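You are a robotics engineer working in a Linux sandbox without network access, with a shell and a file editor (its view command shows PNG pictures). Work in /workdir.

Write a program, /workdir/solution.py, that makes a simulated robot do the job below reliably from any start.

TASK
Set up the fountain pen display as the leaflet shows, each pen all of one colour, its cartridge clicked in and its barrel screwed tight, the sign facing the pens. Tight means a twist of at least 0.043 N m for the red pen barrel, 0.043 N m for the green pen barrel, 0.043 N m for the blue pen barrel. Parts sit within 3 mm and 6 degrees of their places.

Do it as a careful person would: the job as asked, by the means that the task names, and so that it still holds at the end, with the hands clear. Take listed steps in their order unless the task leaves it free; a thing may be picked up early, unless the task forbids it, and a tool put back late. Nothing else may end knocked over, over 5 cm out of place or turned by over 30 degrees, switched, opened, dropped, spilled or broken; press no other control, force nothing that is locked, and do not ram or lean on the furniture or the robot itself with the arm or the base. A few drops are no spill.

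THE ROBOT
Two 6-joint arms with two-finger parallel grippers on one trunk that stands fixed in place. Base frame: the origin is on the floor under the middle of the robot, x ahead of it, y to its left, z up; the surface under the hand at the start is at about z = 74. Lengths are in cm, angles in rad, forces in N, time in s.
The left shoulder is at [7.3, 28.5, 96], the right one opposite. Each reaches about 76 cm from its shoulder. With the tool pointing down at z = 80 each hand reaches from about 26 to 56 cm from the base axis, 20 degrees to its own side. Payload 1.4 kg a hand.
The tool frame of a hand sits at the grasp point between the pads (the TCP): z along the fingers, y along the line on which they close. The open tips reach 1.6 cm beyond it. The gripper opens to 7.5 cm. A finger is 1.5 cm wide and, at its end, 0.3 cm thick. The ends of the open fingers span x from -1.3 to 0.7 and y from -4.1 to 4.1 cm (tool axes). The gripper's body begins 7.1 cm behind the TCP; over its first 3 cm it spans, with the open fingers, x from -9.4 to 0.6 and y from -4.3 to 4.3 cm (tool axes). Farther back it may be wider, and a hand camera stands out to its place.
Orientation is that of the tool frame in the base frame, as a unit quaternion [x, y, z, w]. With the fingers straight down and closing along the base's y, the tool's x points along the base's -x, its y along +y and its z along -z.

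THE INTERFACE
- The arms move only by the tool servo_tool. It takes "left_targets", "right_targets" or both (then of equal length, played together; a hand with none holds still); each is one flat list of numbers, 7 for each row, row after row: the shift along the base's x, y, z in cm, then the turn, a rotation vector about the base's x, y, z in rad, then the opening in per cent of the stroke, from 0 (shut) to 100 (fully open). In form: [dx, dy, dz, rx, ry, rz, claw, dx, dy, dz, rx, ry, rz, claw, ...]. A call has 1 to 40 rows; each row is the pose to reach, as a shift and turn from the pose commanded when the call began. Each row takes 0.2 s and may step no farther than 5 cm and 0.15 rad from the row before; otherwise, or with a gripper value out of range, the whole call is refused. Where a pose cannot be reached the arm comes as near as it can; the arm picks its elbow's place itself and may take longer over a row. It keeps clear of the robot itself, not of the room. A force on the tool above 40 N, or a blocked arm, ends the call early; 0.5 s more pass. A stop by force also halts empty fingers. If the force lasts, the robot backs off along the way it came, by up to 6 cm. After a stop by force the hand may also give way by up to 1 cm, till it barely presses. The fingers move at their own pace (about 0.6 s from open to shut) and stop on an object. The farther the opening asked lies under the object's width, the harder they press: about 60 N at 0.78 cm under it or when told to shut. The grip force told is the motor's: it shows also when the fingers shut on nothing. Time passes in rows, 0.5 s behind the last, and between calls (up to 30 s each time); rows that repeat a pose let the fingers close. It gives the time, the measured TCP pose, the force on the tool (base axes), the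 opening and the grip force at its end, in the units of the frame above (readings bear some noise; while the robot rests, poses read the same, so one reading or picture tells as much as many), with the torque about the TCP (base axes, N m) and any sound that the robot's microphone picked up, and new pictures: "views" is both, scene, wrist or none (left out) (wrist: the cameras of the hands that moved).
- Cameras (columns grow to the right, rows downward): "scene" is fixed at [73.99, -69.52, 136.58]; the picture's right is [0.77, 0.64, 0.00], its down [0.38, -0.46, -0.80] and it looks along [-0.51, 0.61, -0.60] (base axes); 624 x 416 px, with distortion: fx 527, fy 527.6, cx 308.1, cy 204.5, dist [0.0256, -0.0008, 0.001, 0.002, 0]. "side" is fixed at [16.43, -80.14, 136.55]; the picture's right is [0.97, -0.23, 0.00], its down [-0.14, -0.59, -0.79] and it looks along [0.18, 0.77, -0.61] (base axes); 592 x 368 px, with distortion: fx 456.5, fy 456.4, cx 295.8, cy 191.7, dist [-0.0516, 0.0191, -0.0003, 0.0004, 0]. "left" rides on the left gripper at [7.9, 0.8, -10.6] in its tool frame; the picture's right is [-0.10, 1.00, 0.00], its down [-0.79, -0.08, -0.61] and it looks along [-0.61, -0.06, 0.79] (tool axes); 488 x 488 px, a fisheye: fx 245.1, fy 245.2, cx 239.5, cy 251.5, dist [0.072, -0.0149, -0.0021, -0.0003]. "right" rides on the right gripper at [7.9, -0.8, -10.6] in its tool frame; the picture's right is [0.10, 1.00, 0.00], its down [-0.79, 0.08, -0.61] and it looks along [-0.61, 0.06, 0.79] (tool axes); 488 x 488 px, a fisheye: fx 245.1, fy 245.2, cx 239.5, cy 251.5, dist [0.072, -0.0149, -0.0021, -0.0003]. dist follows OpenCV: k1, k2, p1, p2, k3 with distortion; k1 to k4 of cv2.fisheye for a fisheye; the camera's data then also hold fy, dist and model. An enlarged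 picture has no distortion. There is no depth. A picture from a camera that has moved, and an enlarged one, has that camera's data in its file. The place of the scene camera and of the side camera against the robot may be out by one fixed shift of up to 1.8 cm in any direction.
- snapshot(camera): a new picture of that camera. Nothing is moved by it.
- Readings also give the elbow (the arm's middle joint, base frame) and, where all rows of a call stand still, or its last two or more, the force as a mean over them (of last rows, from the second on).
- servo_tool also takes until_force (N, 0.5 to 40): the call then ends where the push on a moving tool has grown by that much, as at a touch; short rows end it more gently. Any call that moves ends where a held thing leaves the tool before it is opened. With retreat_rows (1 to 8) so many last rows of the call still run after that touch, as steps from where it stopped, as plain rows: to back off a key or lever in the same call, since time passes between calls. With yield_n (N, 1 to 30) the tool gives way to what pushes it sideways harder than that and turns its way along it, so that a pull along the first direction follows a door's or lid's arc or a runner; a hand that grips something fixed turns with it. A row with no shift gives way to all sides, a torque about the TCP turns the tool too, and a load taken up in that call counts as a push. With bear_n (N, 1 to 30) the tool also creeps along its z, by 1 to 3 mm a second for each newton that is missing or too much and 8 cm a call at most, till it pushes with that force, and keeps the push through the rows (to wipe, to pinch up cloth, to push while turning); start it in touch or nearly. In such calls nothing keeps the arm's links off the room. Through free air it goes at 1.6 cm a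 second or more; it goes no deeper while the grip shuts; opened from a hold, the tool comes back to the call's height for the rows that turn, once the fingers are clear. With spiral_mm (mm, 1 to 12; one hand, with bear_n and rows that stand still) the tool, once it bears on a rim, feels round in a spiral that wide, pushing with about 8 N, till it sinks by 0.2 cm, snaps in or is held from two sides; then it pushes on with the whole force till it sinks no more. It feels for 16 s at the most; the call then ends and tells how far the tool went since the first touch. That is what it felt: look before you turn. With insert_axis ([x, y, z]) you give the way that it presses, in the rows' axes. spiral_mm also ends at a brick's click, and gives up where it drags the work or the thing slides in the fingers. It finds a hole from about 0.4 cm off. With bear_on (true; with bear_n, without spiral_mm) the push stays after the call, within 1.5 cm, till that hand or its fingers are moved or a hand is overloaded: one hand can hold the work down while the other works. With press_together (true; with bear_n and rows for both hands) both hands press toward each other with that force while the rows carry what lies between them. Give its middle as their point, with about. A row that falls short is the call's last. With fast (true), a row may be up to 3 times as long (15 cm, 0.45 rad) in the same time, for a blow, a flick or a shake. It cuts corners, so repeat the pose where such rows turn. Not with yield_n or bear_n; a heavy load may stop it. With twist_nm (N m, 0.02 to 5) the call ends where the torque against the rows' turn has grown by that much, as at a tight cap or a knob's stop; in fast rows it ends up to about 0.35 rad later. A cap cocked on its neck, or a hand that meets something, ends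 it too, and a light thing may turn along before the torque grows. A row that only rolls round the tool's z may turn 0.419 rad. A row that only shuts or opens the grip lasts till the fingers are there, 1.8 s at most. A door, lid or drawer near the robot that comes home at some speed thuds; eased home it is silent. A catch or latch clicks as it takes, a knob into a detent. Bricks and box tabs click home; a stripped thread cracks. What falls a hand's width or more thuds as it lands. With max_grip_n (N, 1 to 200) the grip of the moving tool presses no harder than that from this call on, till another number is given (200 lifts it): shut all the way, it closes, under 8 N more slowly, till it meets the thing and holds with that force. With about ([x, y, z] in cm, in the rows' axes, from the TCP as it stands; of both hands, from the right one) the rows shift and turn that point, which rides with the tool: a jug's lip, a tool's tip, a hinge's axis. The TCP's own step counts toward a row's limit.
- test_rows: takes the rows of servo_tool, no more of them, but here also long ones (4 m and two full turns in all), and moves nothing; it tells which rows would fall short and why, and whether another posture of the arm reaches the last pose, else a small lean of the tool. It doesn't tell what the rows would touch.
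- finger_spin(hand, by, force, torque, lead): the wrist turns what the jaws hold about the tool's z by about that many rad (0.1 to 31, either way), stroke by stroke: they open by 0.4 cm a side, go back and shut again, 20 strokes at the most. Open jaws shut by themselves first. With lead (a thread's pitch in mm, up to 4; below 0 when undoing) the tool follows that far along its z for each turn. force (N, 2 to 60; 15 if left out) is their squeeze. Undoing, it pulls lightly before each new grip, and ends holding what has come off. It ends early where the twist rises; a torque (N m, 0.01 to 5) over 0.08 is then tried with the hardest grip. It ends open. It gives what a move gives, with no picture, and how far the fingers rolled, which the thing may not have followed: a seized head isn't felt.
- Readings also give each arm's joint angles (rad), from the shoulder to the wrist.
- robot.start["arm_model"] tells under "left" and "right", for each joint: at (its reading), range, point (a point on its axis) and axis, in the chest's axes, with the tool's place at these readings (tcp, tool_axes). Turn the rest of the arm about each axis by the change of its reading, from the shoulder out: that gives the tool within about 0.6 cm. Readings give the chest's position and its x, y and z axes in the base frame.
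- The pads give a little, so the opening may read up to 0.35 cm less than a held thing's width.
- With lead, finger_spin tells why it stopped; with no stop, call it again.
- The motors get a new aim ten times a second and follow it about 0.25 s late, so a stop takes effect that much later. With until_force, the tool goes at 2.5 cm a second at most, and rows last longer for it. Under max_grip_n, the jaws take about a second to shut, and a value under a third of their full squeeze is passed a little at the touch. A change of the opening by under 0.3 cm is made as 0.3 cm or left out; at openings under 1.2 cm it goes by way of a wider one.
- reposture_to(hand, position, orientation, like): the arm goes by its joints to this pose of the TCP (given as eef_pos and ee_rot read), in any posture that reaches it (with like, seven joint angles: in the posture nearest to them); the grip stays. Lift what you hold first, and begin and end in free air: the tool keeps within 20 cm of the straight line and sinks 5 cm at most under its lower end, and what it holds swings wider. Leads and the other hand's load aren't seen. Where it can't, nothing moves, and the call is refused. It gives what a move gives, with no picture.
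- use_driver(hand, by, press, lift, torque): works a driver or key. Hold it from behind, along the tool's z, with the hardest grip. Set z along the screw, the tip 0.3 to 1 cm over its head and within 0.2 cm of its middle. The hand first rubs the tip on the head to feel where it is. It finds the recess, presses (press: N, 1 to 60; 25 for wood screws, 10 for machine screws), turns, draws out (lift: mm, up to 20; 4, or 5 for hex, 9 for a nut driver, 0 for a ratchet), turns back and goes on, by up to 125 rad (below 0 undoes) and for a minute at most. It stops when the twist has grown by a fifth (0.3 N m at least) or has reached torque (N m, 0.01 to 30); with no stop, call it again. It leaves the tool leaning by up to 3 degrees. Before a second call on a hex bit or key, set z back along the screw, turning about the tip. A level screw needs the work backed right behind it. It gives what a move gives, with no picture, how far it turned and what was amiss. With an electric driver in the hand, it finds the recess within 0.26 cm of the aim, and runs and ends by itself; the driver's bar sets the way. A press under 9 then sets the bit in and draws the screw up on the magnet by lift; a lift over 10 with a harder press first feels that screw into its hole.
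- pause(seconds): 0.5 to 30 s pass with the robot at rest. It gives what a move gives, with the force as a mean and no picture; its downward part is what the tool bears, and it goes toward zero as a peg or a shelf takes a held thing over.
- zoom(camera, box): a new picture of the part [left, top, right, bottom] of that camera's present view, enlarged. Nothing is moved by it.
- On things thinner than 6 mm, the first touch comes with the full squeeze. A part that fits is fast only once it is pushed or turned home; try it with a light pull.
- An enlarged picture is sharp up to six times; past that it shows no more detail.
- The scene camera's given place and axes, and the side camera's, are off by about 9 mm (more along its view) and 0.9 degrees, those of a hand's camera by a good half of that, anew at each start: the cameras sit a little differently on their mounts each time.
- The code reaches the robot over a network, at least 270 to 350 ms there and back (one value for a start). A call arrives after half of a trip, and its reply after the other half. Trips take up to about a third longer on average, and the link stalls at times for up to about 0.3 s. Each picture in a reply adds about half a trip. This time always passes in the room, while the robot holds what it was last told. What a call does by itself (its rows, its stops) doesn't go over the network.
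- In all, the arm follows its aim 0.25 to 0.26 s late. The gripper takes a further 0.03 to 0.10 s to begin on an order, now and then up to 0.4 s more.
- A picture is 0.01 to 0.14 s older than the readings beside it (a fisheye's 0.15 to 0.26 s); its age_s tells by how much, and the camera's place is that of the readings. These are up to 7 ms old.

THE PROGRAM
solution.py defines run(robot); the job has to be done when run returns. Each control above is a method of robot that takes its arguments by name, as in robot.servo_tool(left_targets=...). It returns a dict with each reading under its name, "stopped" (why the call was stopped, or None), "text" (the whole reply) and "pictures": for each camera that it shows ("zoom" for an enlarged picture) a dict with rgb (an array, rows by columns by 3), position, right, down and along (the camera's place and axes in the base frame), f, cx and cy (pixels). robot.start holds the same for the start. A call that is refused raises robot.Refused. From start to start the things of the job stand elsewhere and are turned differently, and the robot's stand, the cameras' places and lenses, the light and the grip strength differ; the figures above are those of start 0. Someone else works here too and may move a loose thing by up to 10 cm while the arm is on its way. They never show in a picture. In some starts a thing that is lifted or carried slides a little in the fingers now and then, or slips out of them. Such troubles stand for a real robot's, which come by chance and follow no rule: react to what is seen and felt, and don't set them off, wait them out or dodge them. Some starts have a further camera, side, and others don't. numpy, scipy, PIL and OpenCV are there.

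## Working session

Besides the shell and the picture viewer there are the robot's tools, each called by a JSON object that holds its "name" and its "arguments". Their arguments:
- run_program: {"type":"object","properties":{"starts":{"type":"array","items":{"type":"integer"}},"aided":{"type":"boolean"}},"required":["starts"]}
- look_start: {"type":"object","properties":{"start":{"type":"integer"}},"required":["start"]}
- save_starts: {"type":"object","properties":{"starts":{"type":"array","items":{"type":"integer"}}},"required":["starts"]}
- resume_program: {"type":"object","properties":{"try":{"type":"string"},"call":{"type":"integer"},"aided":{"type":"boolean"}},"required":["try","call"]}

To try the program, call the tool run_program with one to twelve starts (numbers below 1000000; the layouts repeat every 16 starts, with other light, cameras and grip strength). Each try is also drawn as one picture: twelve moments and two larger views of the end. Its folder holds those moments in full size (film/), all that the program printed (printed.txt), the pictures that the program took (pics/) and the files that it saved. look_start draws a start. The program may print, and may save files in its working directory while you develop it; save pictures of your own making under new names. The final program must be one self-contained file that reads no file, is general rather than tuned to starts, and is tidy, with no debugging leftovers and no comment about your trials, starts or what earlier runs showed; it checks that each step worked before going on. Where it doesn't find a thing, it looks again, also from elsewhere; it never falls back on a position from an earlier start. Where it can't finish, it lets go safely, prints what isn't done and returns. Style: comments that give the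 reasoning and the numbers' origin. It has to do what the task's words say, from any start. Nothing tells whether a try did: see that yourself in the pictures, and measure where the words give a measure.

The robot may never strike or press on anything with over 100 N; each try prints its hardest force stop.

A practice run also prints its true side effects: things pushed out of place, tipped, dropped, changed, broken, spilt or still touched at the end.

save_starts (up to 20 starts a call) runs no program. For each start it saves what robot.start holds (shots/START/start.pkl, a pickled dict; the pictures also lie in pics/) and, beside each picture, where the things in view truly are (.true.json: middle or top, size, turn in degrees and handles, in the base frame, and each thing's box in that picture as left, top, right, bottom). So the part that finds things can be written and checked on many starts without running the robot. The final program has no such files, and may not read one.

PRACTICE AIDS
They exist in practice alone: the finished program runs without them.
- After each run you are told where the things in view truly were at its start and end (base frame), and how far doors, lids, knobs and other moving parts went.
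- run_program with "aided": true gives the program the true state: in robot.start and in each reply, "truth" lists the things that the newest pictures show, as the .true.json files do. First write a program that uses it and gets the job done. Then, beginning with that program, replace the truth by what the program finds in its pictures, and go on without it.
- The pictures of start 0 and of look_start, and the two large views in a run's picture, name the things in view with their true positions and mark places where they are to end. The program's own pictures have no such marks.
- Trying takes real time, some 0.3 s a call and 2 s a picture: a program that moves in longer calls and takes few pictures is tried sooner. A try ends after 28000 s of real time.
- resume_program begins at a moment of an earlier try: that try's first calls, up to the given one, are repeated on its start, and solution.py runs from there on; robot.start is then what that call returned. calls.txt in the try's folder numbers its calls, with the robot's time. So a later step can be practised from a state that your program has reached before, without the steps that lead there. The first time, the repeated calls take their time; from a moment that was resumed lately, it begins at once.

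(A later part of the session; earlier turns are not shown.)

```bash
cd /workdir && cat src/38_hand.py src/40_things.py
```

```text
# ----------------------------------------------------------------------------------------------
# The hand's shape, in the tool frame.
# ----------------------------------------------------------------------------------------------

STROKE = 7.5
DOWN = pose(np.diag([-1.0, 1, -1]))
FRONT, BACK, TIP = 0.62, -0.5, 1.6  # a finger's end: its x (the camera is at the front) and its z
FINGER_Z = [-5.5, -4.6, -3.3, -1.0, TIP]
FINGER_BACK = [-9.5, -9.5, -5.6, -2.9, BACK]
FINGER_THICK = [2.45, 2.25, 1.72, 0.77, 0.29]


def finger_balls():
    """Balls (x, y, z, radius) that fill the +y finger of a shut hand."""
    balls, z = [], TIP - 0.15
    while z > -5.5:
        r = np.interp(z, FINGER_Z, FINGER_THICK) / 2
        back, front = np.interp(z, FINGER_Z, FINGER_BACK) + r, FRONT - r
        balls += [(x, r, z, r) for x in np.linspace(back, front, min(6, 2 + int((front - back) / (2.2 * r))))]
        z -= 1.9 * r
    return np.array(balls)


def fill(low, high, size):
    """Balls that cover a box, about `size` apart."""
    span = np.subtract(high, low)
    count = np.ceil(span / size).astype(int)
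    cell = span / count
    return np.array([np.r_[low + cell * (np.array(k) + 0.5), 0.42 * norm(cell)] for k in np.ndindex(*count)])


FINGER = finger_balls()
# Rails, motor, camera and its stick. The radii include 0.4 cm for the doubt in the hand's lean.
BODY = np.vstack([fill((-9.5, -4.4, -9.0), (FRONT, 4.4, -5.5), 3.5), [(-4.4, 0, z, 3.2) for z in (-11, -14, -17)],
                  [(8.9, 0, -11.8, 2.3)], [(x, 0, -11.9, 1.0) for x in (-0.5, 1.5, 3.5, 5.5)]]) + (0, 0, 0, 0.4)
# Balls on the joint frames of the upper arm, the forearm and the wrist with its side motor.
LIMBS = {1: [(0, 0, z, 4.6) for z in (6, 13, 20, 26.4)],
         2: [(-0.24 * z, 0, z, 4.2) for z in (5, 10, 15, 20, 24.5)],
         3: [(-4.0, 0, 3.5, 3.8), (-4.5, 0, 7.4, 3.8)]}


def hand_balls(gap):
    finger = FINGER + (0, gap / 2, 0, 0)
    return np.vstack([finger, finger * (1, -1, 1, 1), BODY])


def hand_hulls(gap):
    """Convex pieces of the hand, as corner lists: what it hides in a picture."""
    rings = [[(x, gap / 2 + y, z) for x in (np.interp(z, FINGER_Z, FINGER_BACK), FRONT)
              for y in (0, np.interp(z, FINGER_Z, FINGER_THICK))] for z in (-5.5, -4.6, -3.3, -2.1, -1, -0.1, 0.8, TIP)]
    fingers = [np.array(a + b) * (1, side, 1) for a, b in zip(rings, rings[1:]) for side in (-1, 1)]
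    return fingers + [box_corners((-9.5, -4.4, -9), (FRONT, 4.4, -5.5)), box_corners((-7.3, -3, -20), (-1.5, 3, -9))]


def finger_edges(gap):
    """The fingers' outline as the hand's own camera sees it: they are darker than all else."""
    parts = []
    for side in (-1, 1):
        def at(x, y, z):
            return np.array([x, side * (gap / 2 + y), z])
        outer = [at(FRONT, 0.28, 1.44), at(FRONT, 0.72, -1.0), at(FRONT, 1.9, -3.98)]
        inner = [at(0.5, 0, 1.62), at(-0.45, 0, 1.62), at(-2.64, 0, -1.24)]
        parts += [line_edge(a, b, side * EY, LIGHTER, 0.2) for a, b in zip(outer, outer[1:])]
        parts += [line_edge(a, b, -side * EY, LIGHTER, 0.25) for a, b in zip(inner, inner[1:])]
        parts.append(line_edge(at(FRONT, 0.08, TIP), at(FRONT, 0.25, TIP), EZ, LIGHTER, 0.05))
    return np.vstack(parts)


def aimed(heading, tilt):
    """Tool orientations with the fingers tilted from straight down toward a heading.

    The camera lies on the side away from the heading, so a positive tilt lowers it.
    """
    return spin(2, heading) @ spin(1, -np.asarray(tilt)) @ DOWN


def grid(*values):
    return [axis.ravel() for axis in np.meshgrid(*values, indexing="ij")]


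def placed(R, points):
    T = R.copy()
    T[..., :3, 3] = points
    return T


def from_the_top(low, tilt):
    """A tool pose that pinches the z axis from above, with the fingertips down to height `low`.

    A tilted finger meets the axis near its lowest corner, so that much of its pad lies on it.
    """
    x = (FRONT + BACK) / 2 + 0.38 * np.clip(tilt / 25, -1, 1)
    dip = max((corner - x) * math.sin(tilt * DEG) for corner in (FRONT, BACK))
    return shift(z=low + dip) @ aimed(0, tilt * DEG) @ shift(-x, 0, -TIP)


def from_the_side(z, tilt, past):
    """A tool pose that pinches the z axis at height z, with the fingertips `past` beyond it."""
    behind = (past - (FRONT - BACK) / 2 * abs(math.cos(tilt * DEG))) / abs(math.sin(tilt * DEG))
    return shift(z=z) @ aimed(0, tilt * DEG) @ shift(-(FRONT + BACK) / 2, 0, behind - TIP)


def lowest_tip(T, gap, down):
    """How far the fingertips of a hand at T reach in a direction."""
    return float((apply(T, box_corners((BACK, -gap / 2 - 0.3, TIP), (FRONT, gap / 2 + 0.3, TIP))) @ down).max())


class Grip:
    """A way to hold a thing: the tool's pose T in its frame. With a final one it can be set in place.

    The fingers may shut on it askew, from the pose `entry` with `span` between them, and turn it.
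    """

    def __init__(self, T, width, cost, final, kind=None, entry=None, span=None):
        self.T, self.width, self.cost, self.final, self.kind = T, width, cost, final, kind
        self.entry, self.span = T if entry is None else entry, span or width

    def askew(self, point, axis, angle, cost):
        """The same grip, begun with the hand turned about an axis through a point of the thing."""
        entry = shift(*point) @ spin(axis, angle * DEG) @ shift(*np.negative(point)) @ self.T
        span = self.width / math.cos(angle * DEG) + 1.4 * abs(math.tan(angle * DEG))
        return Grip(self.T, self.width, self.cost + cost, self.final, self.kind, entry, span)


def all_round(grips, count, fold):
    """Grips from `count` headings round the z axis. Those that the thing's symmetry (`fold` times
    in a turn) makes alike are of one kind."""
    return [Grip(spin(2, 2 * math.pi * k / count) @ grip.T, grip.width, grip.cost, grip.final,
                 (grip, k % max(1, count // fold))) for grip in grips for k in range(count)]


def top_grips(low, width, cost=0.0):
    """A tilt of about 15 degrees keeps the hand under its wrist, where it is stiffest."""
    return [Grip(from_the_top(low, tilt), width, cost + ((tilt - 15) / 35) ** 2, True)
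            for tilt in (-15, 0, 10, 20, 30, 38, 45, 52, 59)]


def table_grips(places, radius, width):
    """Grips on a rod that lies with its x pointing down, with the fingertips on the table.

    To reach far or keep off a wall, the hand may lean along the rod and across it, and may come
    askew: the rod then swivels into line as the fingers shut.
    """
    grips = []
    for (z, cost), way, lean, across in itertools.product(
            places, (-1, 1), (0, -12, 12, -25, 25, -35, 35, -45, 45, -55, 55), (0, -12, 12, -24, 24, -33, 33)):
        T = spin(2, (across + 90 - 90 * way) * DEG) @ from_the_side(z, way * (90 + lean), 0.6 * radius)
        grip = Grip(shift(x=radius - lowest_tip(T, width, EX)) @ T, width,
                    cost + (lean / 40) ** 2 + (across / 17) ** 2, False)
        grips += [grip.askew((0, 0, z), 0, angle, (angle / 24) ** 2) for angle in (0, -15, 15, -28, 28, -40, 40)]
    return grips


# ----------------------------------------------------------------------------------------------
# The things. Their sizes are measured off enlarged pictures. Each has its z up when it stands
# as it should, the boxes that it fills, its outline, and the patches by which it is searched for.
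# ----------------------------------------------------------------------------------------------

TABLE = 74.0
COLOURS = ("red", "green", "blue")
HERE = np.eye(4)


class Thing:
    plane = 0.0      # height over the table at which its patches show
    patches = []     # (shade, weight, (x from, x to, y from, y to)) in a view from above
    grain = 0.5      # cm for a pixel of that view
    yaws = np.arange(0, 180, 7.5) * DEG  # how the patches may be turned there
    turns = (0, math.pi)                 # and the thing against them
    reach = 1.8      # cm by which its outline may then be off
    marks = []       # (point, shades): where it must show one of these
    sure = 0.7       # the share of its outline that must fit when it is searched for

    def __init__(self, name):
        self.name, self.node, self.parent, self.known = name, None, None, False

    def pose(self):
        return self.node.value if self.parent is None else self.parent.pose() @ self.node.value

    def nodes(self):
        return [self.node] + ([] if self.parent is None else self.parent.nodes())

    def placed_boxes(self):
        T = self.pose()
        return [(T @ local, low, high) for local, low, high in self.boxes]

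    def corners(self):
        return np.vstack([apply(T, box_corners(low, high)) for T, low, high in self.placed_boxes()])

    def middle(self):
        return self.corners().mean(axis=0)

    def outline(self, eye):
        return self.edges

    def resting(self, x, y, yaw):
        """Its pose on the table, when its patches lie at this place."""
        return upright(x, y, TABLE - self.boxes[0][1][2], yaw)

    def settled(self, T):
        """The pose on the table that is nearest to T."""
        return self.resting(T[0, 3], T[1, 3], yaw_of(T))

    def doubt(self, T, shift_cm, yaw):
        """The covariance of its pose while it rests on the table."""
        return variances(shift_cm, shift_cm, 0.02, 0.0015, 0.0015, yaw)

    def play(self, size):
        """The covariance of a shift by about `size` cm, such as it can make where it is."""
        if self.parent is None:
            return self.doubt(self.pose(), size, size / 8) - self.doubt(self.pose(), 0, 0)
        return variances(*[size] * 3, *[size / 6] * 3)


def spot(shade, half_x, half_y, rim):
    """Patches for a rectangle of one shade, with other shades around it."""
    ratio = half_x * half_y / ((half_x + rim) * (half_y + rim) - half_x * half_y)
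    return [(shade, 1 + 0.6 * ratio, (-half_x, half_x, -half_y, half_y)),
            (shade, -0.6 * (1 + ratio), (-half_x - rim, half_x + rim, -half_y - rim, half_y + rim))]


class Stand(Thing):
    """Its frame lies in the middle of its top; the pens stand toward -y."""

    SOCKETS = {"red": (-9.2, -2.0), "green": (-3.4, -2.0), "blue": (2.4, -2.0)}
    SLOT, RECESS = (-3.4, 3.6), (8.85, -1.2)
    boxes = [(HERE, (-12.5, -5, -4), (12.5, 5, 0))]
    plane, patches = 2.5, spot("wood", 12.5, 5, 2.5)
    edges = np.vstack(
        [polygon_edge(rectangle(0, 0, 0, 12.5, 5), ANY, 0.6, 0.6),
         polygon_edge(rectangle(*SLOT, 0, 7.05, 0.23), LIGHTER, 0.6),
         polygon_edge(rectangle(*RECESS, 0, 2.05, 2.05), ANY, 0.4, 0.6)]
        + [polygon_edge(hexagon(x, y, 0, 1.3), LIGHTER, 0.18) for x, y in SOCKETS.values()]
        + [circle_edge((x, y - 2, 0.01), 0.5, unit(to_wood), 12, 0.5) for (x, y), to_wood
           in zip(SOCKETS.values(), [(-0.3, 0.6, 0.1), (0.9, 0.1, 0.1), (0.75, 0.45, -0.5)])])


class NibHolder(Thing):
    """The block that the sign starts in, leaning back in its slot."""

    SIGN = shift(0, 3.5, -1.0) @ spin(0, -3 * DEG)
    boxes = [(HERE, (-8.5, -6, -3.8), (8.5, 6, 0))]
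    plane, patches = 3.0, spot("white", 8.5, 6, 2.5)
    marks = [((x, y, 0), ("white",)) for x in (-7, -2.6, 2.6, 7) for y in (-4.5, 0)]
    edges = np.vstack([circle_edge((x, -3, 0), 0.75, LIGHTER, 20, 1.5) for x in (-5.2, 0, 5.2)])

    def outline(self, eye):
        return np.vstack([self.edges, box_edges(eye, *self.boxes[0][1:], 0.5, 0.3)])


class BarrelHolder(Thing):
    """A plate with holes for the cartridges (toward -y) and pegs for the barrels."""

    PLACES = (-5.2, 0.0, 5.2)
    boxes = [(HERE, (-8.5, -6, -2.0), (8.5, 6, 0))]
    plane, patches = 1.8, spot("white", 8.5, 6, 2.5)
    marks = [((x, 3, z), COLOURS) for x in PLACES for z in (0.7, 1.8, 3)]

    def outline(self, eye):
        plate = box_edges(eye, *self.boxes[0][1:], 0.4, 0.3)
        if self.known:
            return plate
        # While it is searched for, its barrels tell it from the other block.
        return np.vstack([plate] + [flanks(eye - (x, 3, 0), (0.3, 0.77), (5.5, 0.77), ANY, 0.4, 0.6)
                                    + np.r_[x, 3, np.zeros(11)] for x in self.PLACES])


class Leaflet(Thing):
    """A board on an easel, only ever in the way. Its frame lies in its lower edge."""

    BOARD = spin(0, -28 * DEG)
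    boxes = [(BOARD, (-21, 0, 0), (21, 0.6, 29.7)), (HERE, (-21, 0, 0), (21, 19.3, 0.5))]
    patches = [("table", 1.0, (-20, 20, -1.6, 0)), ("table", -1.0, (-20, 20, 0, 2.4))]
    yaws, turns, sure = np.arange(-135, -44, 3) * DEG, (0,), 0.4
    edges = polygon_edge(apply(BOARD, [(-21, 0, 0.2), (21, 0, 0.2), (21, 0, 29.7), (-21, 0, 29.7)]), ANY, 1.0)

    def resting(self, x, y, yaw):
        return upright(x, y, TABLE, yaw)


class Part(Thing):
    """A thing that has to be set in a place: `seat`, in the frame of the thing `base`.

    It is free above its seat from the height `clear` on, and a close fit below `entry`.
    """

    fold = 1        # how many times in a turn about its z it looks the same
    squeeze = 25    # N
    flats = (None, 0, 0)  # the width across its flat sides, the first one's direction, their spacing
    close_fit = 0.0  # the height on it at which the close fit begins
    base = seat = None

    def seats(self):
        return self.base.pose() @ self.seat @ spin(2, 2 * math.pi * np.arange(self.fold) / self.fold)

    def lies(self):
        return False

    def grip_frame(self):
        """The pose that its grips are counted from."""
        return self.pose()

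    def pick_grips(self):
        return self.grips

    def face(self, direction, width):
        """The way across it, near this direction of its frame, in which the pads come to lie."""
        angle = math.atan2(direction[1], direction[0])
        if width == self.flats[0]:
            angle -= wrap(angle - self.flats[1], self.flats[2])
        return np.array([math.cos(angle), math.sin(angle), 0])


class Rod(Part):
    """A slim part of one colour, with its frame at its lower end."""

    grain, yaws, reach = 0.25, np.arange(0, 180, 15) * DEG, 0.5
    fold = 24

    def __init__(self, colour):
        super().__init__(f"{colour} {self.kind}")
        self.colour, self.leaving = colour, LEAVING[colour]
        self.patches = spot(colour, (self.dyed[1] - self.dyed[0]) / 2, 0.85 * self.radius, 0.7)
        self.plane = 1.3 * self.radius
        self.marks = [((0, 0, z), (colour,)) for z in np.interp([0.15, 0.3, 0.45, 0.6], [0, 1], self.dyed)]

    def resting(self, x, y, yaw):
        return upright(x, y, TABLE + self.radius, yaw) @ spin(1, math.pi / 2) @ shift(z=-np.mean(self.dyed))

    def settled(self, T):
        middle = apply(T, np.mean(self.dyed) * EZ)
        return pose(swing(T[:3, 2], unit(T[:3, 2] * (1, 1, 0))) @ T[:3, :3],
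                    (middle[0], middle[1], TABLE + self.radius)) @ shift(z=-np.mean(self.dyed))

    def doubt(self, T, shift_cm, yaw):
        level = turned_spread(T.T, variances(shift_cm, shift_cm, 0.06, 0.015, 0.015, yaw))
        return level + variances(0, 0, 0, 0, 0, 0.3)

    def lies(self):
        return self.parent is None

    def grip_frame(self):
        """Lying, it is gripped from above however it has rolled."""
        T = self.pose()
        return T @ spin(2, math.atan2(-T[2, 1], -T[2, 0])) if self.lies() else T

    def pick_grips(self):
        return self.lying_grips if self.lies() else self.grips


def post(radius, low, high):
    return HERE, (-radius, -radius, low), (radius, radius, high)


class Nib(Rod):
    """From its point up: nib and feed, the coloured hexagon, a steel collar, the threaded spigot."""

    kind, radius, length, dyed = "nib unit", 0.73, 5.8, (1.86, 4.6)
    FLATS, RIM, COLLAR, SPIGOT = 1.26, 0.775, 4.9, 0.555
    boxes = [post(0.35, 0, 1.86), post(0.64, 1.86, 4.6), post(RIM, 4.6, COLLAR), post(SPIGOT, COLLAR, length)]
    fold, squeeze = 6, 45
    clear, entry, close_fit = 3.1, 1.24, 1.86
    grips = all_round(top_grips(COLLAR + 0.12, 2 * SPIGOT), 24, fold)
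    lying_grips = table_grips([(2.7, 0), (3.5, 0.6)], radius, FLATS)

    def outline(self, eye):
        low, high = self.dyed
        ridges = hexagon(0, 0, 0, self.FLATS)
        facing = (ridges + np.roll(ridges, -1, axis=0)) / 2
        shown = facing @ eye > (self.FLATS / 2) ** 2
        above = eye[2] > self.length + 0.3 * math.hypot(eye[0], eye[1])
        parts = [flanks(eye, (self.COLLAR, self.SPIGOT), (self.length, self.SPIGOT), ANY, 0.15, 0.7),
                 flanks(eye, (high, self.RIM), (self.COLLAR, self.RIM), ANY, 0.1, 0.5),
                 near_arc(eye, self.COLLAR, self.RIM, None if above else EZ, ANY, 0.4, 4.0 if above else 2.1),
                 near_arc(eye, self.length, self.SPIGOT, None if above else EZ, ANY, 0.5, 6.2 if above else 2.1),
                 near_arc(eye, high, self.RIM if eye[2] > high else 0.66, EZ, self.leaving)]
        for k, (ridge, after) in enumerate(zip(ridges, np.roll(ridges, -1, axis=0))):
            if shown[k] != shown[k - 1]:
                parts.append(line_edge(ridge + (low + 0.2) * EZ, ridge + (high - 0.3) * EZ, ridge, self.leaving, 0.13))
            # The hexagon ends in a short chamfer. Seen from the point, its colour ends at the far side.
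            if shown[k] == (eye[2] > low - 0.1 * norm(eye)):
                parts.append(line_edge(0.9 * ridge + low * EZ, 0.9 * after + low * EZ, -EZ, self.leaving, 0.15))
        if above:
            parts.append(circle_edge((0, 0, self.length), 0.37, LIGHTER, 16))
        return np.vstack(parts)

    def roll_in(self, view, T, hidden):
        """By how much it is turned about its axis against T, in the camera's frame, or None.

        The outline hardly tells, but the hexagon's faces differ in shade.
        """
        eye = inv(T)[:3, 3]
        degrees = round(math.atan2(eye[1], eye[0]) / DEG) + np.arange(-52, 53)
        z, angle = np.meshgrid(np.linspace(self.dyed[0] + 0.2, self.dyed[1] - 0.3, 16), degrees * DEG)
        points = np.stack([self.radius * np.cos(angle), self.radius * np.sin(angle), z], -1)
        uv = view.pixels(apply(T, points))
        seen = view.shows(uv) & ~hidden(points.reshape(-1, 3), eye).reshape(z.shape)
        level, score = np.log(view.sample(uv, 1.0) + 14), np.zeros(60)
        for k in range(3, len(degrees) - 3):
            both = seen[k - 3] & seen[k + 3]
            if both.sum() >= 4:
                step = np.median((level[k + 3] - level[k - 3])[both], axis=0)
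                score[degrees[k] % 60] += math.tanh(norm(step) / 0.4)
        best = int(score.argmax())
        score = np.roll(score, 30 - best)
        if score[30] < 0.06 + 1.6 * np.delete(score, np.arange(22, 39)).max():
            return None
        peak = np.maximum(score[24:37] - score[30] / 2, 0)
        return (best - 30 + np.average(np.arange(-6, 7), weights=peak)) * DEG


class Tube(Rod):
    """A round part: coloured, with a pale band."""

    def outline(self, eye):
        r, (below, above) = self.radius, self.band
        parts = [flanks(eye, low, high, self.leaving, self.length / 28) for low, high in self.sides]
        parts += [near_arc(eye, below, r, EZ, self.leaving), near_arc(eye, above, r, -EZ, self.leaving)]
        for way, (z, radius) in ((-1, self.sides[0][0]), (1, self.sides[-1][1])):
            facing = way * (eye[2] - z) > 0
            parts.append(near_arc(-eye if facing else eye, z, radius, way * EZ, self.leaving, 0.7))
        return np.vstack(parts)


class Cartridge(Tube):
    kind, radius, length, dyed, band = "cartridge", 0.35, 3.8, (0, 3.8), (2.8, 3.1)
    sides = [((0.0, 0.35), (2.8, 0.35)), ((3.1, 0.35), (3.8, 0.3))]
    boxes = [post(radius, 0, length)]
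    in_holder = (-3, -1)
    clear = entry = 1.2
    seat = shift(z=Nib.length - entry)
    grips = all_round(top_grips(2.1, 2 * radius), 24, 24)
    lying_grips = table_grips([(0.7, 0)], radius, 2 * radius)


class Barrel(Tube):
    kind, radius, length, dyed, band = "barrel", 0.775, 8.4, (0, 8.4), (5.8, 6.1)
    sides = [((0.0, radius), (5.8, radius)), ((6.1, radius), (6.6, radius)), ((6.6, radius), (8.4, 0.42))]
    boxes = [post(radius, 0, length)]
    in_holder = (3, 0)
    seat, entry = shift(z=Nib.COLLAR), Nib.length - Nib.COLLAR
    clear = entry + Cartridge.length - Cartridge.entry
    grips = all_round(top_grips(4.4, 2 * radius), 24, 24)
    lying_grips = table_grips([(2.4, 0), (1.2, 0.5)], radius, 2 * radius)


class Sign(Part):
    """Its frame lies in its lower edge; the print faces -y."""

    LOW, HIGH = (-7, -0.2, 0), (7, 0.2, 7.5)
    boxes = [(HERE, LOW, HIGH)]
    flats = (0.4, math.pi / 2, math.pi)
    clear = entry = 1.0
    seat = shift(*Stand.SLOT, -entry)
    grips = all_round([Grip(shift(x=x) @ grip.T, 0.4, grip.cost + (x / 6) ** 2, True)
                       for x in (-5.5, -3, 0, 3, 5.5) for grip in top_grips(5.3, 0.4)]
                      + [Grip(shift(x=-5.4) @ from_the_top(5, tilt), 0.4, 3, True) for tilt in (68, 78, 90, -30)], 2, 1)

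    def pick_grips(self):
        """Out of easy reach it is pinched askew, and comes into line as it leaves the slot."""
        return self.grips + [grip.askew(apply(grip.T, (0, 0, 0.9)), 0, angle, 1 + (angle / 14) ** 2)
                             for grip in self.grips for angle in (-10, 10, -17, 17, -24, 24)]

    def outline(self, eye):
        return box_edges(eye, self.LOW, self.HIGH, 0.35)


class Bottle(Part):
    """Its frame lies in the middle of its base."""

    SHOULDER, CAP, TOP = 3.8, 1.3, 5.6
    boxes = [post(2, 0, SHOULDER), post(CAP, SHOULDER, TOP)]
    plane, grain, reach = 2.5, 0.4, 0.9
    yaws, turns = (0,), np.arange(0, 90, 22.5) * DEG
    patches = [("table", -1.0, (-2, 2, -2, 2)), ("table", 0.9, (-5.5, 5.5, -5.5, 5.5)), ("dark", 0.5, (-2, 2, -2, 2))]
    marks = [(corner, ("dark", "white", "blue")) for corner in rectangle(0, 0, SHOULDER, 1.3, 1.3)]
    fold, flats, sure = 4, (4.0, 0, math.pi / 2), 0.55
    clear = entry = 1.2
    seat = shift(*Stand.RECESS, -entry)
    grips = all_round(top_grips(1.8, 4.0), 4, fold) + all_round(top_grips(SHOULDER + 0.3, 2 * CAP, 0.7), 24, fold)

    def outline(self, eye):
        labels = [polygon_edge(apply(turned, [(-1.5, -2, 1.1), (1.5, -2, 1.1), (1.5, -2, 2.8), (-1.5, -2, 2.8)]),
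                               -LIGHTER, 0.25) for turned in spin(2, np.arange(4) * math.pi / 2) if eye @ turned[:3, 1] < -4]
        return np.vstack(labels + [box_edges(eye, (-1.95, -1.95, 0), (1.95, 1.95, self.SHOULDER), 0.4, 0.5) * np.r_[np.ones(12), 0.4],
                                   circle_edge((0, 0, self.TOP), self.CAP, ANY, 20, 0.6),
                                   flanks(eye, (self.SHOULDER + 0.3, self.CAP), (self.TOP, self.CAP), ANY, 0.3, 0.4)])
```

```bash
cd /workdir && cat src/50_arm.py src/60_world.py
```

```text
# ----------------------------------------------------------------------------------------------
# An arm: moving it exactly in spite of soft joints, and knowing where its hand truly is.
# ----------------------------------------------------------------------------------------------


class Trouble(Exception):
    """A step did not go as planned; the job looks again and tries anew."""


class Arm:
    # Measured on the joints: stiffness (N m / rad), the lag by sliding friction, and the play
    # between motor and link (rad).
    STIFFNESS = np.array([80, 80, 80, 10, 10, 10.0])
    FRICTION = np.array([4, 8, 5, 5, 6, 5]) * 1e-3
    PLAY = np.array([3, 0.5, 2.5, 2.5, 2, 0.5]) * 1e-3
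    # What the readings miss beyond a fixed offset drifts with the posture, by about this much.
    DRIFT = np.array([2, 3, 3, 4, 3, 3]) * 1e-3

    def __init__(self, robot, side, belief):
        self.robot, self.name, self.belief = robot, side, belief
        self.chain = Chain(robot.start, side)
        self.lens = View(robot.start["pictures"][side])
        self.q = (np.array(robot.start["arm_model"][side]["at"])[Chain.JOINTS] - self.chain.zero) * self.chain.sign
        self.told_mount = inv(self.chain.fk(self.q)) @ self.lens.told
        # Measured with the cameras: an arm's foot is out by up to 1.6 cm and a degree, a joint by 8 degrees.
        self.foot = belief.add(self.chain.base, variances(0.9, 0.6, 0.6, 0.01, 0.016, 0.001))
        self.offset = belief.add(np.zeros(6), variances(*[3.5 * DEG] * 6))
        self.drift = belief.add(np.zeros(6), variances(*self.DRIFT))
        self.mount = belief.add(self.told_mount, variances(0.4, 0.4, 0.4, 0.007, 0.007, 0.007))
        self.aim, self.sag, self.heading, self.slack = self.q.copy(), np.zeros(6), np.zeros(6), np.zeros(6)
        self.gap = self.opening = STROKE
        self.held, self.reply, self.target = None, robot.start, self.q

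    # Where it is.

    def error(self):
        return self.offset.value + self.drift.value

    def angles(self):
        return self.q + self.slack + self.error()

    def links(self):
        """The chain as it truly stands, not as the robot takes it to."""
        links = copy.copy(self.chain)
        links.base = self.foot.value
        return links

    def pose(self):
        return self.links().fk(self.angles())

    def camera(self):
        return self.pose() @ self.mount.value

    def nodes(self):
        return [self.foot, self.offset, self.drift]

    def camera_nodes(self):
        return self.nodes() + [self.mount]

    def solve(self, T):
        """The links' true angles for tool poses, and the room left to the motors' limits."""
        return self.links().ik(T, self.error())

    def balls(self, angles, gap, load=None):
        """The centres and radii of the balls that fill the hand with its load, then the limbs."""
        frames = self.links().frames(angles)
        groups = [(frames[6], hand_balls(gap) if load is None else np.vstack([load, hand_balls(gap)]))]
        groups += [(frames[k], np.array(LIMBS[k])) for k in (3, 2, 1)]
        return (np.concatenate([apply(T, b[:, :3]) for T, b in groups], axis=-2),
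                np.concatenate([b[:, 3] for _, b in groups]))

    def hulls(self):
        centres, radii = self.balls(self.angles(), self.gap)
        cube = box_corners((-0.8,) * 3, (0.8,) * 3)
        count = 5 + sum(map(len, LIMBS.values()))
        return ([apply(self.pose(), corners) for corners in hand_hulls(self.gap)],
                [c + r * cube for c, r in zip(centres[-count:], radii[-count:])])

    def read(self, reply):
        """The joint readings are noisy but the tool's place is not, so that place corrects them."""
        q = (np.array(reply[self.name + "_joint angles"])[Chain.JOINTS] - self.chain.zero) * self.chain.sign
        place = self.chain.fk(q)[:3, 3]
        J = self.chain.jacobian(q, place)[:3]
        self.q = q + J.T @ np.linalg.solve(J @ J.T + 25 * np.eye(3), reply[self.name + "_eef_pos"] - place)
        self.gap, self.reply = reply[self.name + "_finger_gap"], reply

    def note_picture(self, view):
        self.q = self.chain.ik(view.told @ inv(self.told_mount))[0]

    # Moving it.

    def rows(self, aims):
        start, rows = self.chain.fk(self.aim), []
        for T in self.chain.fk(aims):
            rows += [*(T[:3, 3] - start[:3, 3]), *rotvec(T[:3, :3] @ start[:3, :3].T), 100 * self.opening / STROKE]
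        return {self.name + "_targets": [float(v) for v in rows]}

    def send(self, aims, **options):
        """Play the motors' aims, one a row."""
        for first in range(0, len(aims), 40):
            chunk, before = np.array(aims[first:first + 40]), self.q
            self.read(self.robot.servo_tool(**self.rows(chunk), **options))
            self.aim = chunk[-1]
            self.age(np.abs(self.q - before).max())
            if self.reply["stopped"] or "short by" in self.reply["text"]:
                self.aim = self.q + self.sag
                raise Trouble(f"the {self.name} arm did not get there: {self.reply['stopped'] or 'no room'}")

    def age(self, moved):
        keep = math.exp(-moved / 0.8 - (0.02 if moved > 0.003 else 0.001))
        self.drift.value = self.drift.value * keep
        self.belief.loosen(self.drift, variances(*self.DRIFT) * (1 - keep ** 2), keep)
        if self.held is not None:
            self.belief.loosen(self.held.node, variances(0.005, 0.002, 0.005, 0.0005, 0.001, 0.0005))

    def follow(self, path, push=0.0, free=True):
        """Take the links along a path of true angles, one point a row.

        Each motor is aimed ahead by its friction and play. `push` is a further aim (for each row
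        or for all) that makes the hand press. Only a free move tells how the arm sags.
        """
        last, aims = self.angles(), []
        push = np.broadcast_to(push, (len(path), 6))
        for angles, extra in zip(path, push):
            step = angles - last
            self.heading = np.where(np.abs(step) > 4e-4, np.sign(step), self.heading)
            self.slack = np.where(np.abs(step) > 4e-4, -self.heading * self.PLAY, self.slack)
            aims.append(angles - self.error() - self.slack + self.heading * self.FRICTION + self.sag + extra)
            last = angles
        travelled = np.abs(np.diff(np.vstack([self.angles(), path]), axis=0)).sum(axis=0)
        self.target = last
        self.send(self.spaced(aims))
        if free:
            self.sag += np.where(travelled > 0.012, 0.7 * np.clip(last - self.angles(), -0.03, 0.03), 0)

    def spaced(self, aims):
        """Put in rows wherever a step would pass the servo's limit of 5 cm and 0.15 rad."""
        out = [self.aim]
        for aim in aims:
            step, last = np.abs(gap_between(self.chain.fk(out[-1]), self.chain.fk(aim))), out[-1]
            n = 1 + int(max(norm(step[:3]) / 4.2, norm(step[3:]) / 0.125))
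            out += [last + (aim - last) * k / n for k in range(1, n + 1)]
        return out[1:]

    def sweep(self, a, b):
        """A path by the joints that starts and ends gently, so that the servo cuts no corner."""
        length = np.linalg.norm(np.diff(self.chain.fk(np.linspace(a, b, 8))[:, :3, 3], axis=0), axis=1).sum()
        n = 2 + int(max(length / 2.8, np.abs(b - a).max() / 0.1))
        part = np.arange(1, n + 1) / n
        return a + np.outer(0.5 * part + 0.25 * (1 - np.cos(math.pi * part)), b - a)

    def line(self, goal, start=None, step=0.6):
        """A straight path of the tool, `step` cm a row."""
        start = self.pose() if start is None else start
        way = gap_between(start, goal)
        n = 1 + int(max(norm(way[:3]), 12 * norm(way[3:])) / step)
        path, room = self.solve(np.array([nudge(start, way * k / n) for k in range(1, n + 1)]))
        if room.min() < -0.05:
            raise Trouble(f"the {self.name} arm cannot reach along its way")
        return path

    def move(self, goal, step=0.6, free=True):
        self.follow(self.line(goal, step=step), free=free)

    def come_down(self, goal, back, free=True):
        """Arrive at a pose from `back` (a shift) before it, with every joint sliding as it stops.

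        A joint that has stuck jumps by some millimetres at the hand when it breaks loose, but
        one that slides stops within half a millimetre of where it did before. So a joint that
        would hardly move on the way in is first drawn back a little.
        """
        start = shift(*back) @ goal
        path = self.line(goal, start, 0.4)
        first = self.solve(start)[0]
        way = path[-1] - first
        swerve = np.where(way < -0.003, 1, -1) * np.maximum(0.014 - np.abs(way), 0)
        fade = np.clip(1 - np.arange(1, len(path) + 1) / max(1, len(path) - 1), 0, 1)
        lead = self.line(start, step=0.9)
        lead[-1] += swerve
        self.follow(np.vstack([lead, lead[-1:], path + np.outer(fade, swerve)]), free=free)

    def bend_for(self, force, point, angles=None):
        """The further aim with which the springy joints press with a force at a point."""
        J = self.links().jacobian(self.angles() if angles is None else angles, point)
        return J[:3].T @ force / 100 / self.STIFFNESS

    def press(self, forces, point):
        """Stay at the last target and push down at a point, with one force for each row."""
        self.follow(np.tile(self.target, (len(forces), 1)), np.outer(forces, self.bend_for(-EZ, point, self.target)), False)

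    def grip(self, opening, force=200):
        self.opening = float(np.clip(opening, 0, STROKE))
        self.send([self.aim] * (2 if opening > 0 else 4), max_grip_n=force)

    def can_reach(self, poses):
        """Whether the robot's own guard lets the tool through these poses."""
        aims = self.solve(np.array(poses))[0] - self.error() + self.sag
        return "fall short" not in self.robot.test_rows(**self.rows(aims))["text"]


# ----------------------------------------------------------------------------------------------
# The world as the robot believes it to be, and looking at it.
# ----------------------------------------------------------------------------------------------


class FixedCamera:
    def __init__(self, robot, name, belief):
        self.name, self.lens = name, View(robot.start["pictures"][name])
        self.mount = belief.add(self.lens.told, variances(1.2, 1.2, 1.7, 0.014, 0.014, 0.014))

    def camera(self):
        return self.mount.value

    def camera_nodes(self):
        return [self.mount]


class World:
    AREA = (14, 84, -62, 62)  # the part of the table that the arms can get at: x and y, from and to

    def __init__(self, robot):
        self.robot, self.belief = robot, Belief()
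        self.arms = [Arm(robot, side, self.belief) for side in ("left", "right")]
        self.fixed = [FixedCamera(robot, name, self.belief) for name in ("scene", "side")
                      if name in robot.start["pictures"]]
        self.stand, self.leaflet = Stand("stand"), Leaflet("leaflet")
        self.nib_holder, self.barrel_holder = NibHolder("nib holder"), BarrelHolder("barrel holder")
        self.sign, self.bottle = Sign("sign"), Bottle("bottle")
        self.nibs, self.cartridges, self.barrels = ({c: kind(c) for c in COLOURS} for kind in (Nib, Cartridge, Barrel))
        self.things = [self.stand, self.nib_holder, self.barrel_holder, self.leaflet, self.sign, self.bottle,
                       *self.nibs.values(), *self.cartridges.values(), *self.barrels.values()]
        for thing in self.things:
            thing.node = self.belief.add(HERE, np.eye(6))
        self.sign.base = self.bottle.base = self.stand
        for colour, nib in self.nibs.items():
            nib.base, nib.seat = self.stand, shift(*Stand.SOCKETS[colour], -Nib.clear)
            self.cartridges[colour].base = self.barrels[colour].base = nib
        self.table_colour = {}
        for eye in self.arms + self.fixed:
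            self.prepare(eye, eye.lens)
            self.table_colour[eye] = self.sample_table(eye, eye.lens)

    def other(self, arm):
        return self.arms[1 - self.arms.index(arm)]

    def known(self, but=()):
        return [thing for thing in self.things if thing.known and thing not in but]

    def put(self, thing, parent, T, spread):
        """Take a thing to be at T in its parent's frame, whatever was believed before."""
        thing.parent, thing.known = parent, True
        self.belief.reset(thing.node, T, spread)

    def attach(self, thing, parent):
        """From now on a thing moves with this parent (None for the table)."""
        if parent is None:
            self.belief.restate(thing.node, thing.pose, thing.nodes())
        else:
            self.belief.restate(thing.node, lambda: inv(parent.pose()) @ thing.pose(), thing.nodes() + parent.nodes())
        thing.parent = parent

    def sample_table(self, eye, view):
        """The table's colour in a camera: the median of what is greenish where the table must be."""
        grid = np.array([(x, y, TABLE) for x in range(30, 64, 2) for y in range(-44, 45, 2)])
        uv = view.pixels(apply(inv(eye.camera()), grid))
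        rgb = view.sample(uv[view.shows(uv)])
        greenish = rgb[(rgb[:, 1] > 1.12 * rgb[:, 0]) & (rgb[:, 1] > rgb[:, 2])]
        return np.median(greenish if len(greenish) > 20 else rgb, axis=0)

    def prepare(self, eye, view, holder=None):
        """Mark what the robot hides in a picture. The hand that holds what is looked at may well
        be behind it, and is left to cover()."""
        into = inv(eye.camera())
        view.hidden[:] = 0
        for arm in self.arms:
            hand, limbs = arm.hulls()
            doubt = math.sqrt(np.trace(self.belief.predict(
                lambda: inv(eye.camera()) @ arm.pose(), eye.camera_nodes() + arm.nodes())[1][:3, :3]))
            if arm is eye or arm is not holder:
                view.hide([apply(into, corners) for corners in hand], 0.05 + min(doubt, 1.0))
            if arm is not eye:
                view.hide([apply(into, corners) for corners in limbs], min(doubt, 1.0))

    def picture(self, eye, points=None, margin=1.0):
        """A new picture, enlarged to show these points if any are given."""
        if points is None:
            view = View(self.robot.snapshot(camera=eye.name)["pictures"][eye.name])
        else:
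            P, size = apply(inv(eye.camera()), points), eye.lens.size
            uv = np.clip(eye.lens.pixels(P), 0, size)
            span = np.ptp(uv, axis=0) + 2 * margin * eye.lens.f / np.linalg.norm(P, axis=1).mean()
            half = size * np.clip((span / size).max(), 1 / 6, 0.7) / 2
            middle = np.clip((uv.min(axis=0) + uv.max(axis=0)) / 2, half, size - half)
            box = [int(v) for v in np.r_[middle - half, middle + half]]
            view = View(self.robot.zoom(camera=eye.name, box=box)["pictures"]["zoom"])
        if eye in self.arms:
            eye.note_picture(view)
        return view

    def cover(self, thing, T):
        """A test of which points of a thing at T the other things hide."""
        boxes = [(inv(T) @ B, low, high) for other in self.known([thing]) for B, low, high in other.placed_boxes()
                 if other is not thing.parent or isinstance(thing, Part)]
        if thing.known and thing.parent in self.arms:
            boxes += [(inv(thing.node.value), hull.min(axis=0), hull.max(axis=0)) for hull in hand_hulls(thing.parent.gap)]
        return lambda points, eye: Boxes(boxes).hide(points, eye, 0.04) if boxes else np.zeros(len(points), bool)

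    def fit(self, eye, view, thing, guess=None, extra=0.0, reach_cm=None):
        """Fit a thing where it is expected, with `extra` doubt in case it has moved."""
        T, spread = self.belief.predict(lambda: inv(eye.camera()) @ thing.pose(), eye.camera_nodes() + thing.nodes())
        return fit_outline(view, thing.outline, T, spread + Belief.FLOOR + extra, guess, reach_cm,
                           self.cover(thing, thing.pose()))

    def learn(self, eye, thing, fit):
        self.belief.update(lambda: inv(eye.camera()) @ thing.pose(), eye.camera_nodes() + thing.nodes(), fit)

    def observe(self, eye, view, thing, least=0.6, widen=True):
        """Learn from a picture where a thing is. True if it is seen, False if it should show and
        does not, None if too little of it could show."""
        self.prepare(eye, view, thing.parent)
        fit = self.fit(eye, view, thing)
        if fit.seen < 14:
            return None
        if fit.agree < 0.8 and widen:
            play = thing.play(0.5)
            wider = self.fit(eye, view, thing, extra=play)
            if wider.seen >= 14 and wider.agree > max(fit.agree + 0.12, least + 0.08):
                self.belief.loosen(thing.node, play)
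                fit = wider
        if isinstance(thing, Nib) and fit.agree > 0.5:
            roll = thing.roll_in(view, fit.T, self.cover(thing, thing.pose()))
            if roll is not None:
                self.belief.loosen(thing.node, variances(0, 0, 0, 0, 0, roll / 2))
                self.learn(eye, thing, Fit(fit.T, np.eye(6)[5:] / 0.02, np.array([roll / 0.02])))
                fit = self.fit(eye, view, thing, fit.T @ spin(2, roll))
        if fit.agree < least:
            return False
        self.learn(eye, thing, fit)
        return True

    def doubt_between(self, a, b, point=(0, 0, 0)):
        """The covariance of a's pose against b, at a point of a."""
        return self.belief.predict(lambda: inv(b.pose()) @ a.pose() @ shift(*point), a.nodes() + b.nodes())[1]

    def see_fingers(self, arm, view):
        """The fingers in the hand's own picture tell how its camera is mounted."""
        def read():
            return inv(arm.mount.value)
        T, spread = self.belief.predict(read, [arm.mount])
        view.hidden[:] = 0
        edges = finger_edges(arm.gap)
        fit = fit_outline(view, lambda eye: edges, T, spread + Belief.FLOOR)
        if fit.agree > 0.6:
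            self.belief.update(read, [arm.mount], fit)
        return fit

    def from_above(self, eye, view, height, grain):
        """A grid over the table at some height, and the shade that the picture shows at each point."""
        x0, x1, y0, y1 = self.AREA
        x, y = np.meshgrid(np.arange(x0, x1, grain), np.arange(y0, y1, grain))
        uv = view.pixels(apply(inv(eye.camera()), np.stack([x, y, np.full(x.shape, TABLE + height)], -1)))
        return x, y, view.shades(uv, self.table_colour[eye])

    def candidates(self, eye, view, thing, count):
        """The likeliest places and turns of a thing on the table, from its patches."""
        self.prepare(eye, view)
        view.hide([apply(inv(eye.camera()) @ T, box_corners(low, high)) for other in self.known([thing])
                   for T, low, high in other.placed_boxes()], 0.1)
        x, y, shades = self.from_above(eye, view, thing.plane, thing.grain)
        self.prepare(eye, view)
        # The table top is convex: what lies outside the hull of its colour is floor and room.
        green = cv2.erode((shades == SHADES.index("table")).astype(np.uint8), np.ones((5, 5)))
        _, labels, stats, _ = cv2.connectedComponentsWithStats(green)
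        if len(stats) < 2:
            return []
        large = 1 + np.flatnonzero(stats[1:, 4] > 0.08 * stats[1:, 4].max())
        top = cv2.fillConvexPoly(np.zeros_like(green), cv2.convexHull(cv2.findNonZero(
            np.isin(labels, large).astype(np.uint8))), 1)
        unseen = (shades == SHADES.index("unseen")) | (cv2.dilate(top, np.ones((5, 5))) == 0)
        layers = {shade: np.where(unseen, 0.7 if shade == "table" else 0.2, shades == SHADES.index(shade))
                  .astype(np.float32) for shade, _, _ in thing.patches}
        size = math.ceil(1.2 * np.abs([area for _, _, area in thing.patches]).max() / thing.grain) + 3
        u, v = np.meshgrid(*[np.arange(-size, size + 1) * thing.grain] * 2)
        best, best_yaw = np.full(x.shape, -9, np.float32), np.zeros(x.shape)
        for yaw in thing.yaws:
            a, b = u * math.cos(yaw) + v * math.sin(yaw), v * math.cos(yaw) - u * math.sin(yaw)
            kernels = dict.fromkeys(layers, 0.0)
            for shade, weight, (a0, a1, b0, b1) in thing.patches:
                inside = (a >= a0) & (a <= a1) & (b >= b0) & (b <= b1)
                kernels[shade] = kernels[shade] + weight * inside / inside.sum()
            score = sum(cv2.filter2D(layers[shade], -1, kernel.astype(np.float32)) for shade, kernel in kernels.items())
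            best_yaw[score > best] = yaw
            best = np.maximum(best, score)
        found = []
        while len(found) < count and best.max() > 0.33:
            k = np.unravel_index(best.argmax(), best.shape)
            found.append((x[k], y[k], best_yaw[k], float(best[k])))
            best[np.hypot(x - x[k], y - y[k]) < 0.45 * size * thing.grain] = -9
        return found

    def marked(self, eye, view, thing, T):
        """The share of a thing's visible marks that have their shade, when it is at T in the camera's frame."""
        if not thing.marks:
            return 1.0
        shades = view.shades(view.pixels(apply(T, [point for point, _ in thing.marks])), self.table_colour[eye])
        hits = [SHADES[k] in allowed for k, (_, allowed) in zip(shades, thing.marks) if SHADES[k] != "unseen"]
        return float(np.mean(hits)) if hits else 0.0

    def search(self, eye, view, thing, least):
        """Look for a thing anywhere on the table. Its best fit, or None."""
        camera = self.belief.predict(eye.camera, eye.camera_nodes())[1]
        into, places, best = inv(eye.camera()), self.candidates(eye, view, thing, 3), Fit(HERE)
        # The patches place a thing only roughly, so the fit starts from several sides of that.
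        for k in range(7):
            aside = (0, 0) if k == 0 else thing.reach * np.array([math.cos(2.1 * k + k // 4), math.sin(2.1 * k + k // 4)])
            for (x, y, yaw, score), turned in itertools.product(places, thing.turns):
                if k and score < 0.6 * places[0][3]:
                    continue
                T = thing.resting(x + aside[0], y + aside[1], yaw + turned)
                carry = np.kron(np.eye(2), (into @ T)[:3, :3].T)
                carry[:3, 3:] = carry[:3, :3] @ np.cross((into @ T)[:3, 3], np.eye(3))
                spread = thing.doubt(T, 2.0, 0.2) + carry @ camera @ carry.T + Belief.FLOOR
                fit = fit_outline(view, thing.outline, into @ T, spread, None, thing.reach, self.cover(thing, T))
                if fit.agree > least and fit.score > best.score and self.marked(eye, view, thing, fit.T) >= 0.5:
                    best = fit
            if best.agree > 0.9:
                break
        return best if best.count > 20 else None

    def locate(self, eye, view, thing, least=0.6, anew=True):
        """Search for a thing and take it to be where it is found; without `anew`, only if that
        fits what is believed."""
        fit = self.search(eye, view, thing, least)
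        if fit is None:
            return False
        read, nodes = lambda: inv(eye.camera()) @ thing.pose(), eye.camera_nodes() + thing.nodes()
        if not thing.known or thing.parent is not None or self.belief.surprise(read, nodes, fit) > 6:
            if not anew:
                return False
            T = thing.settled(eye.camera() @ fit.T)
            self.put(thing, None, T, thing.doubt(T, 10, 0.5))
        self.learn(eye, thing, fit)
        return True
```

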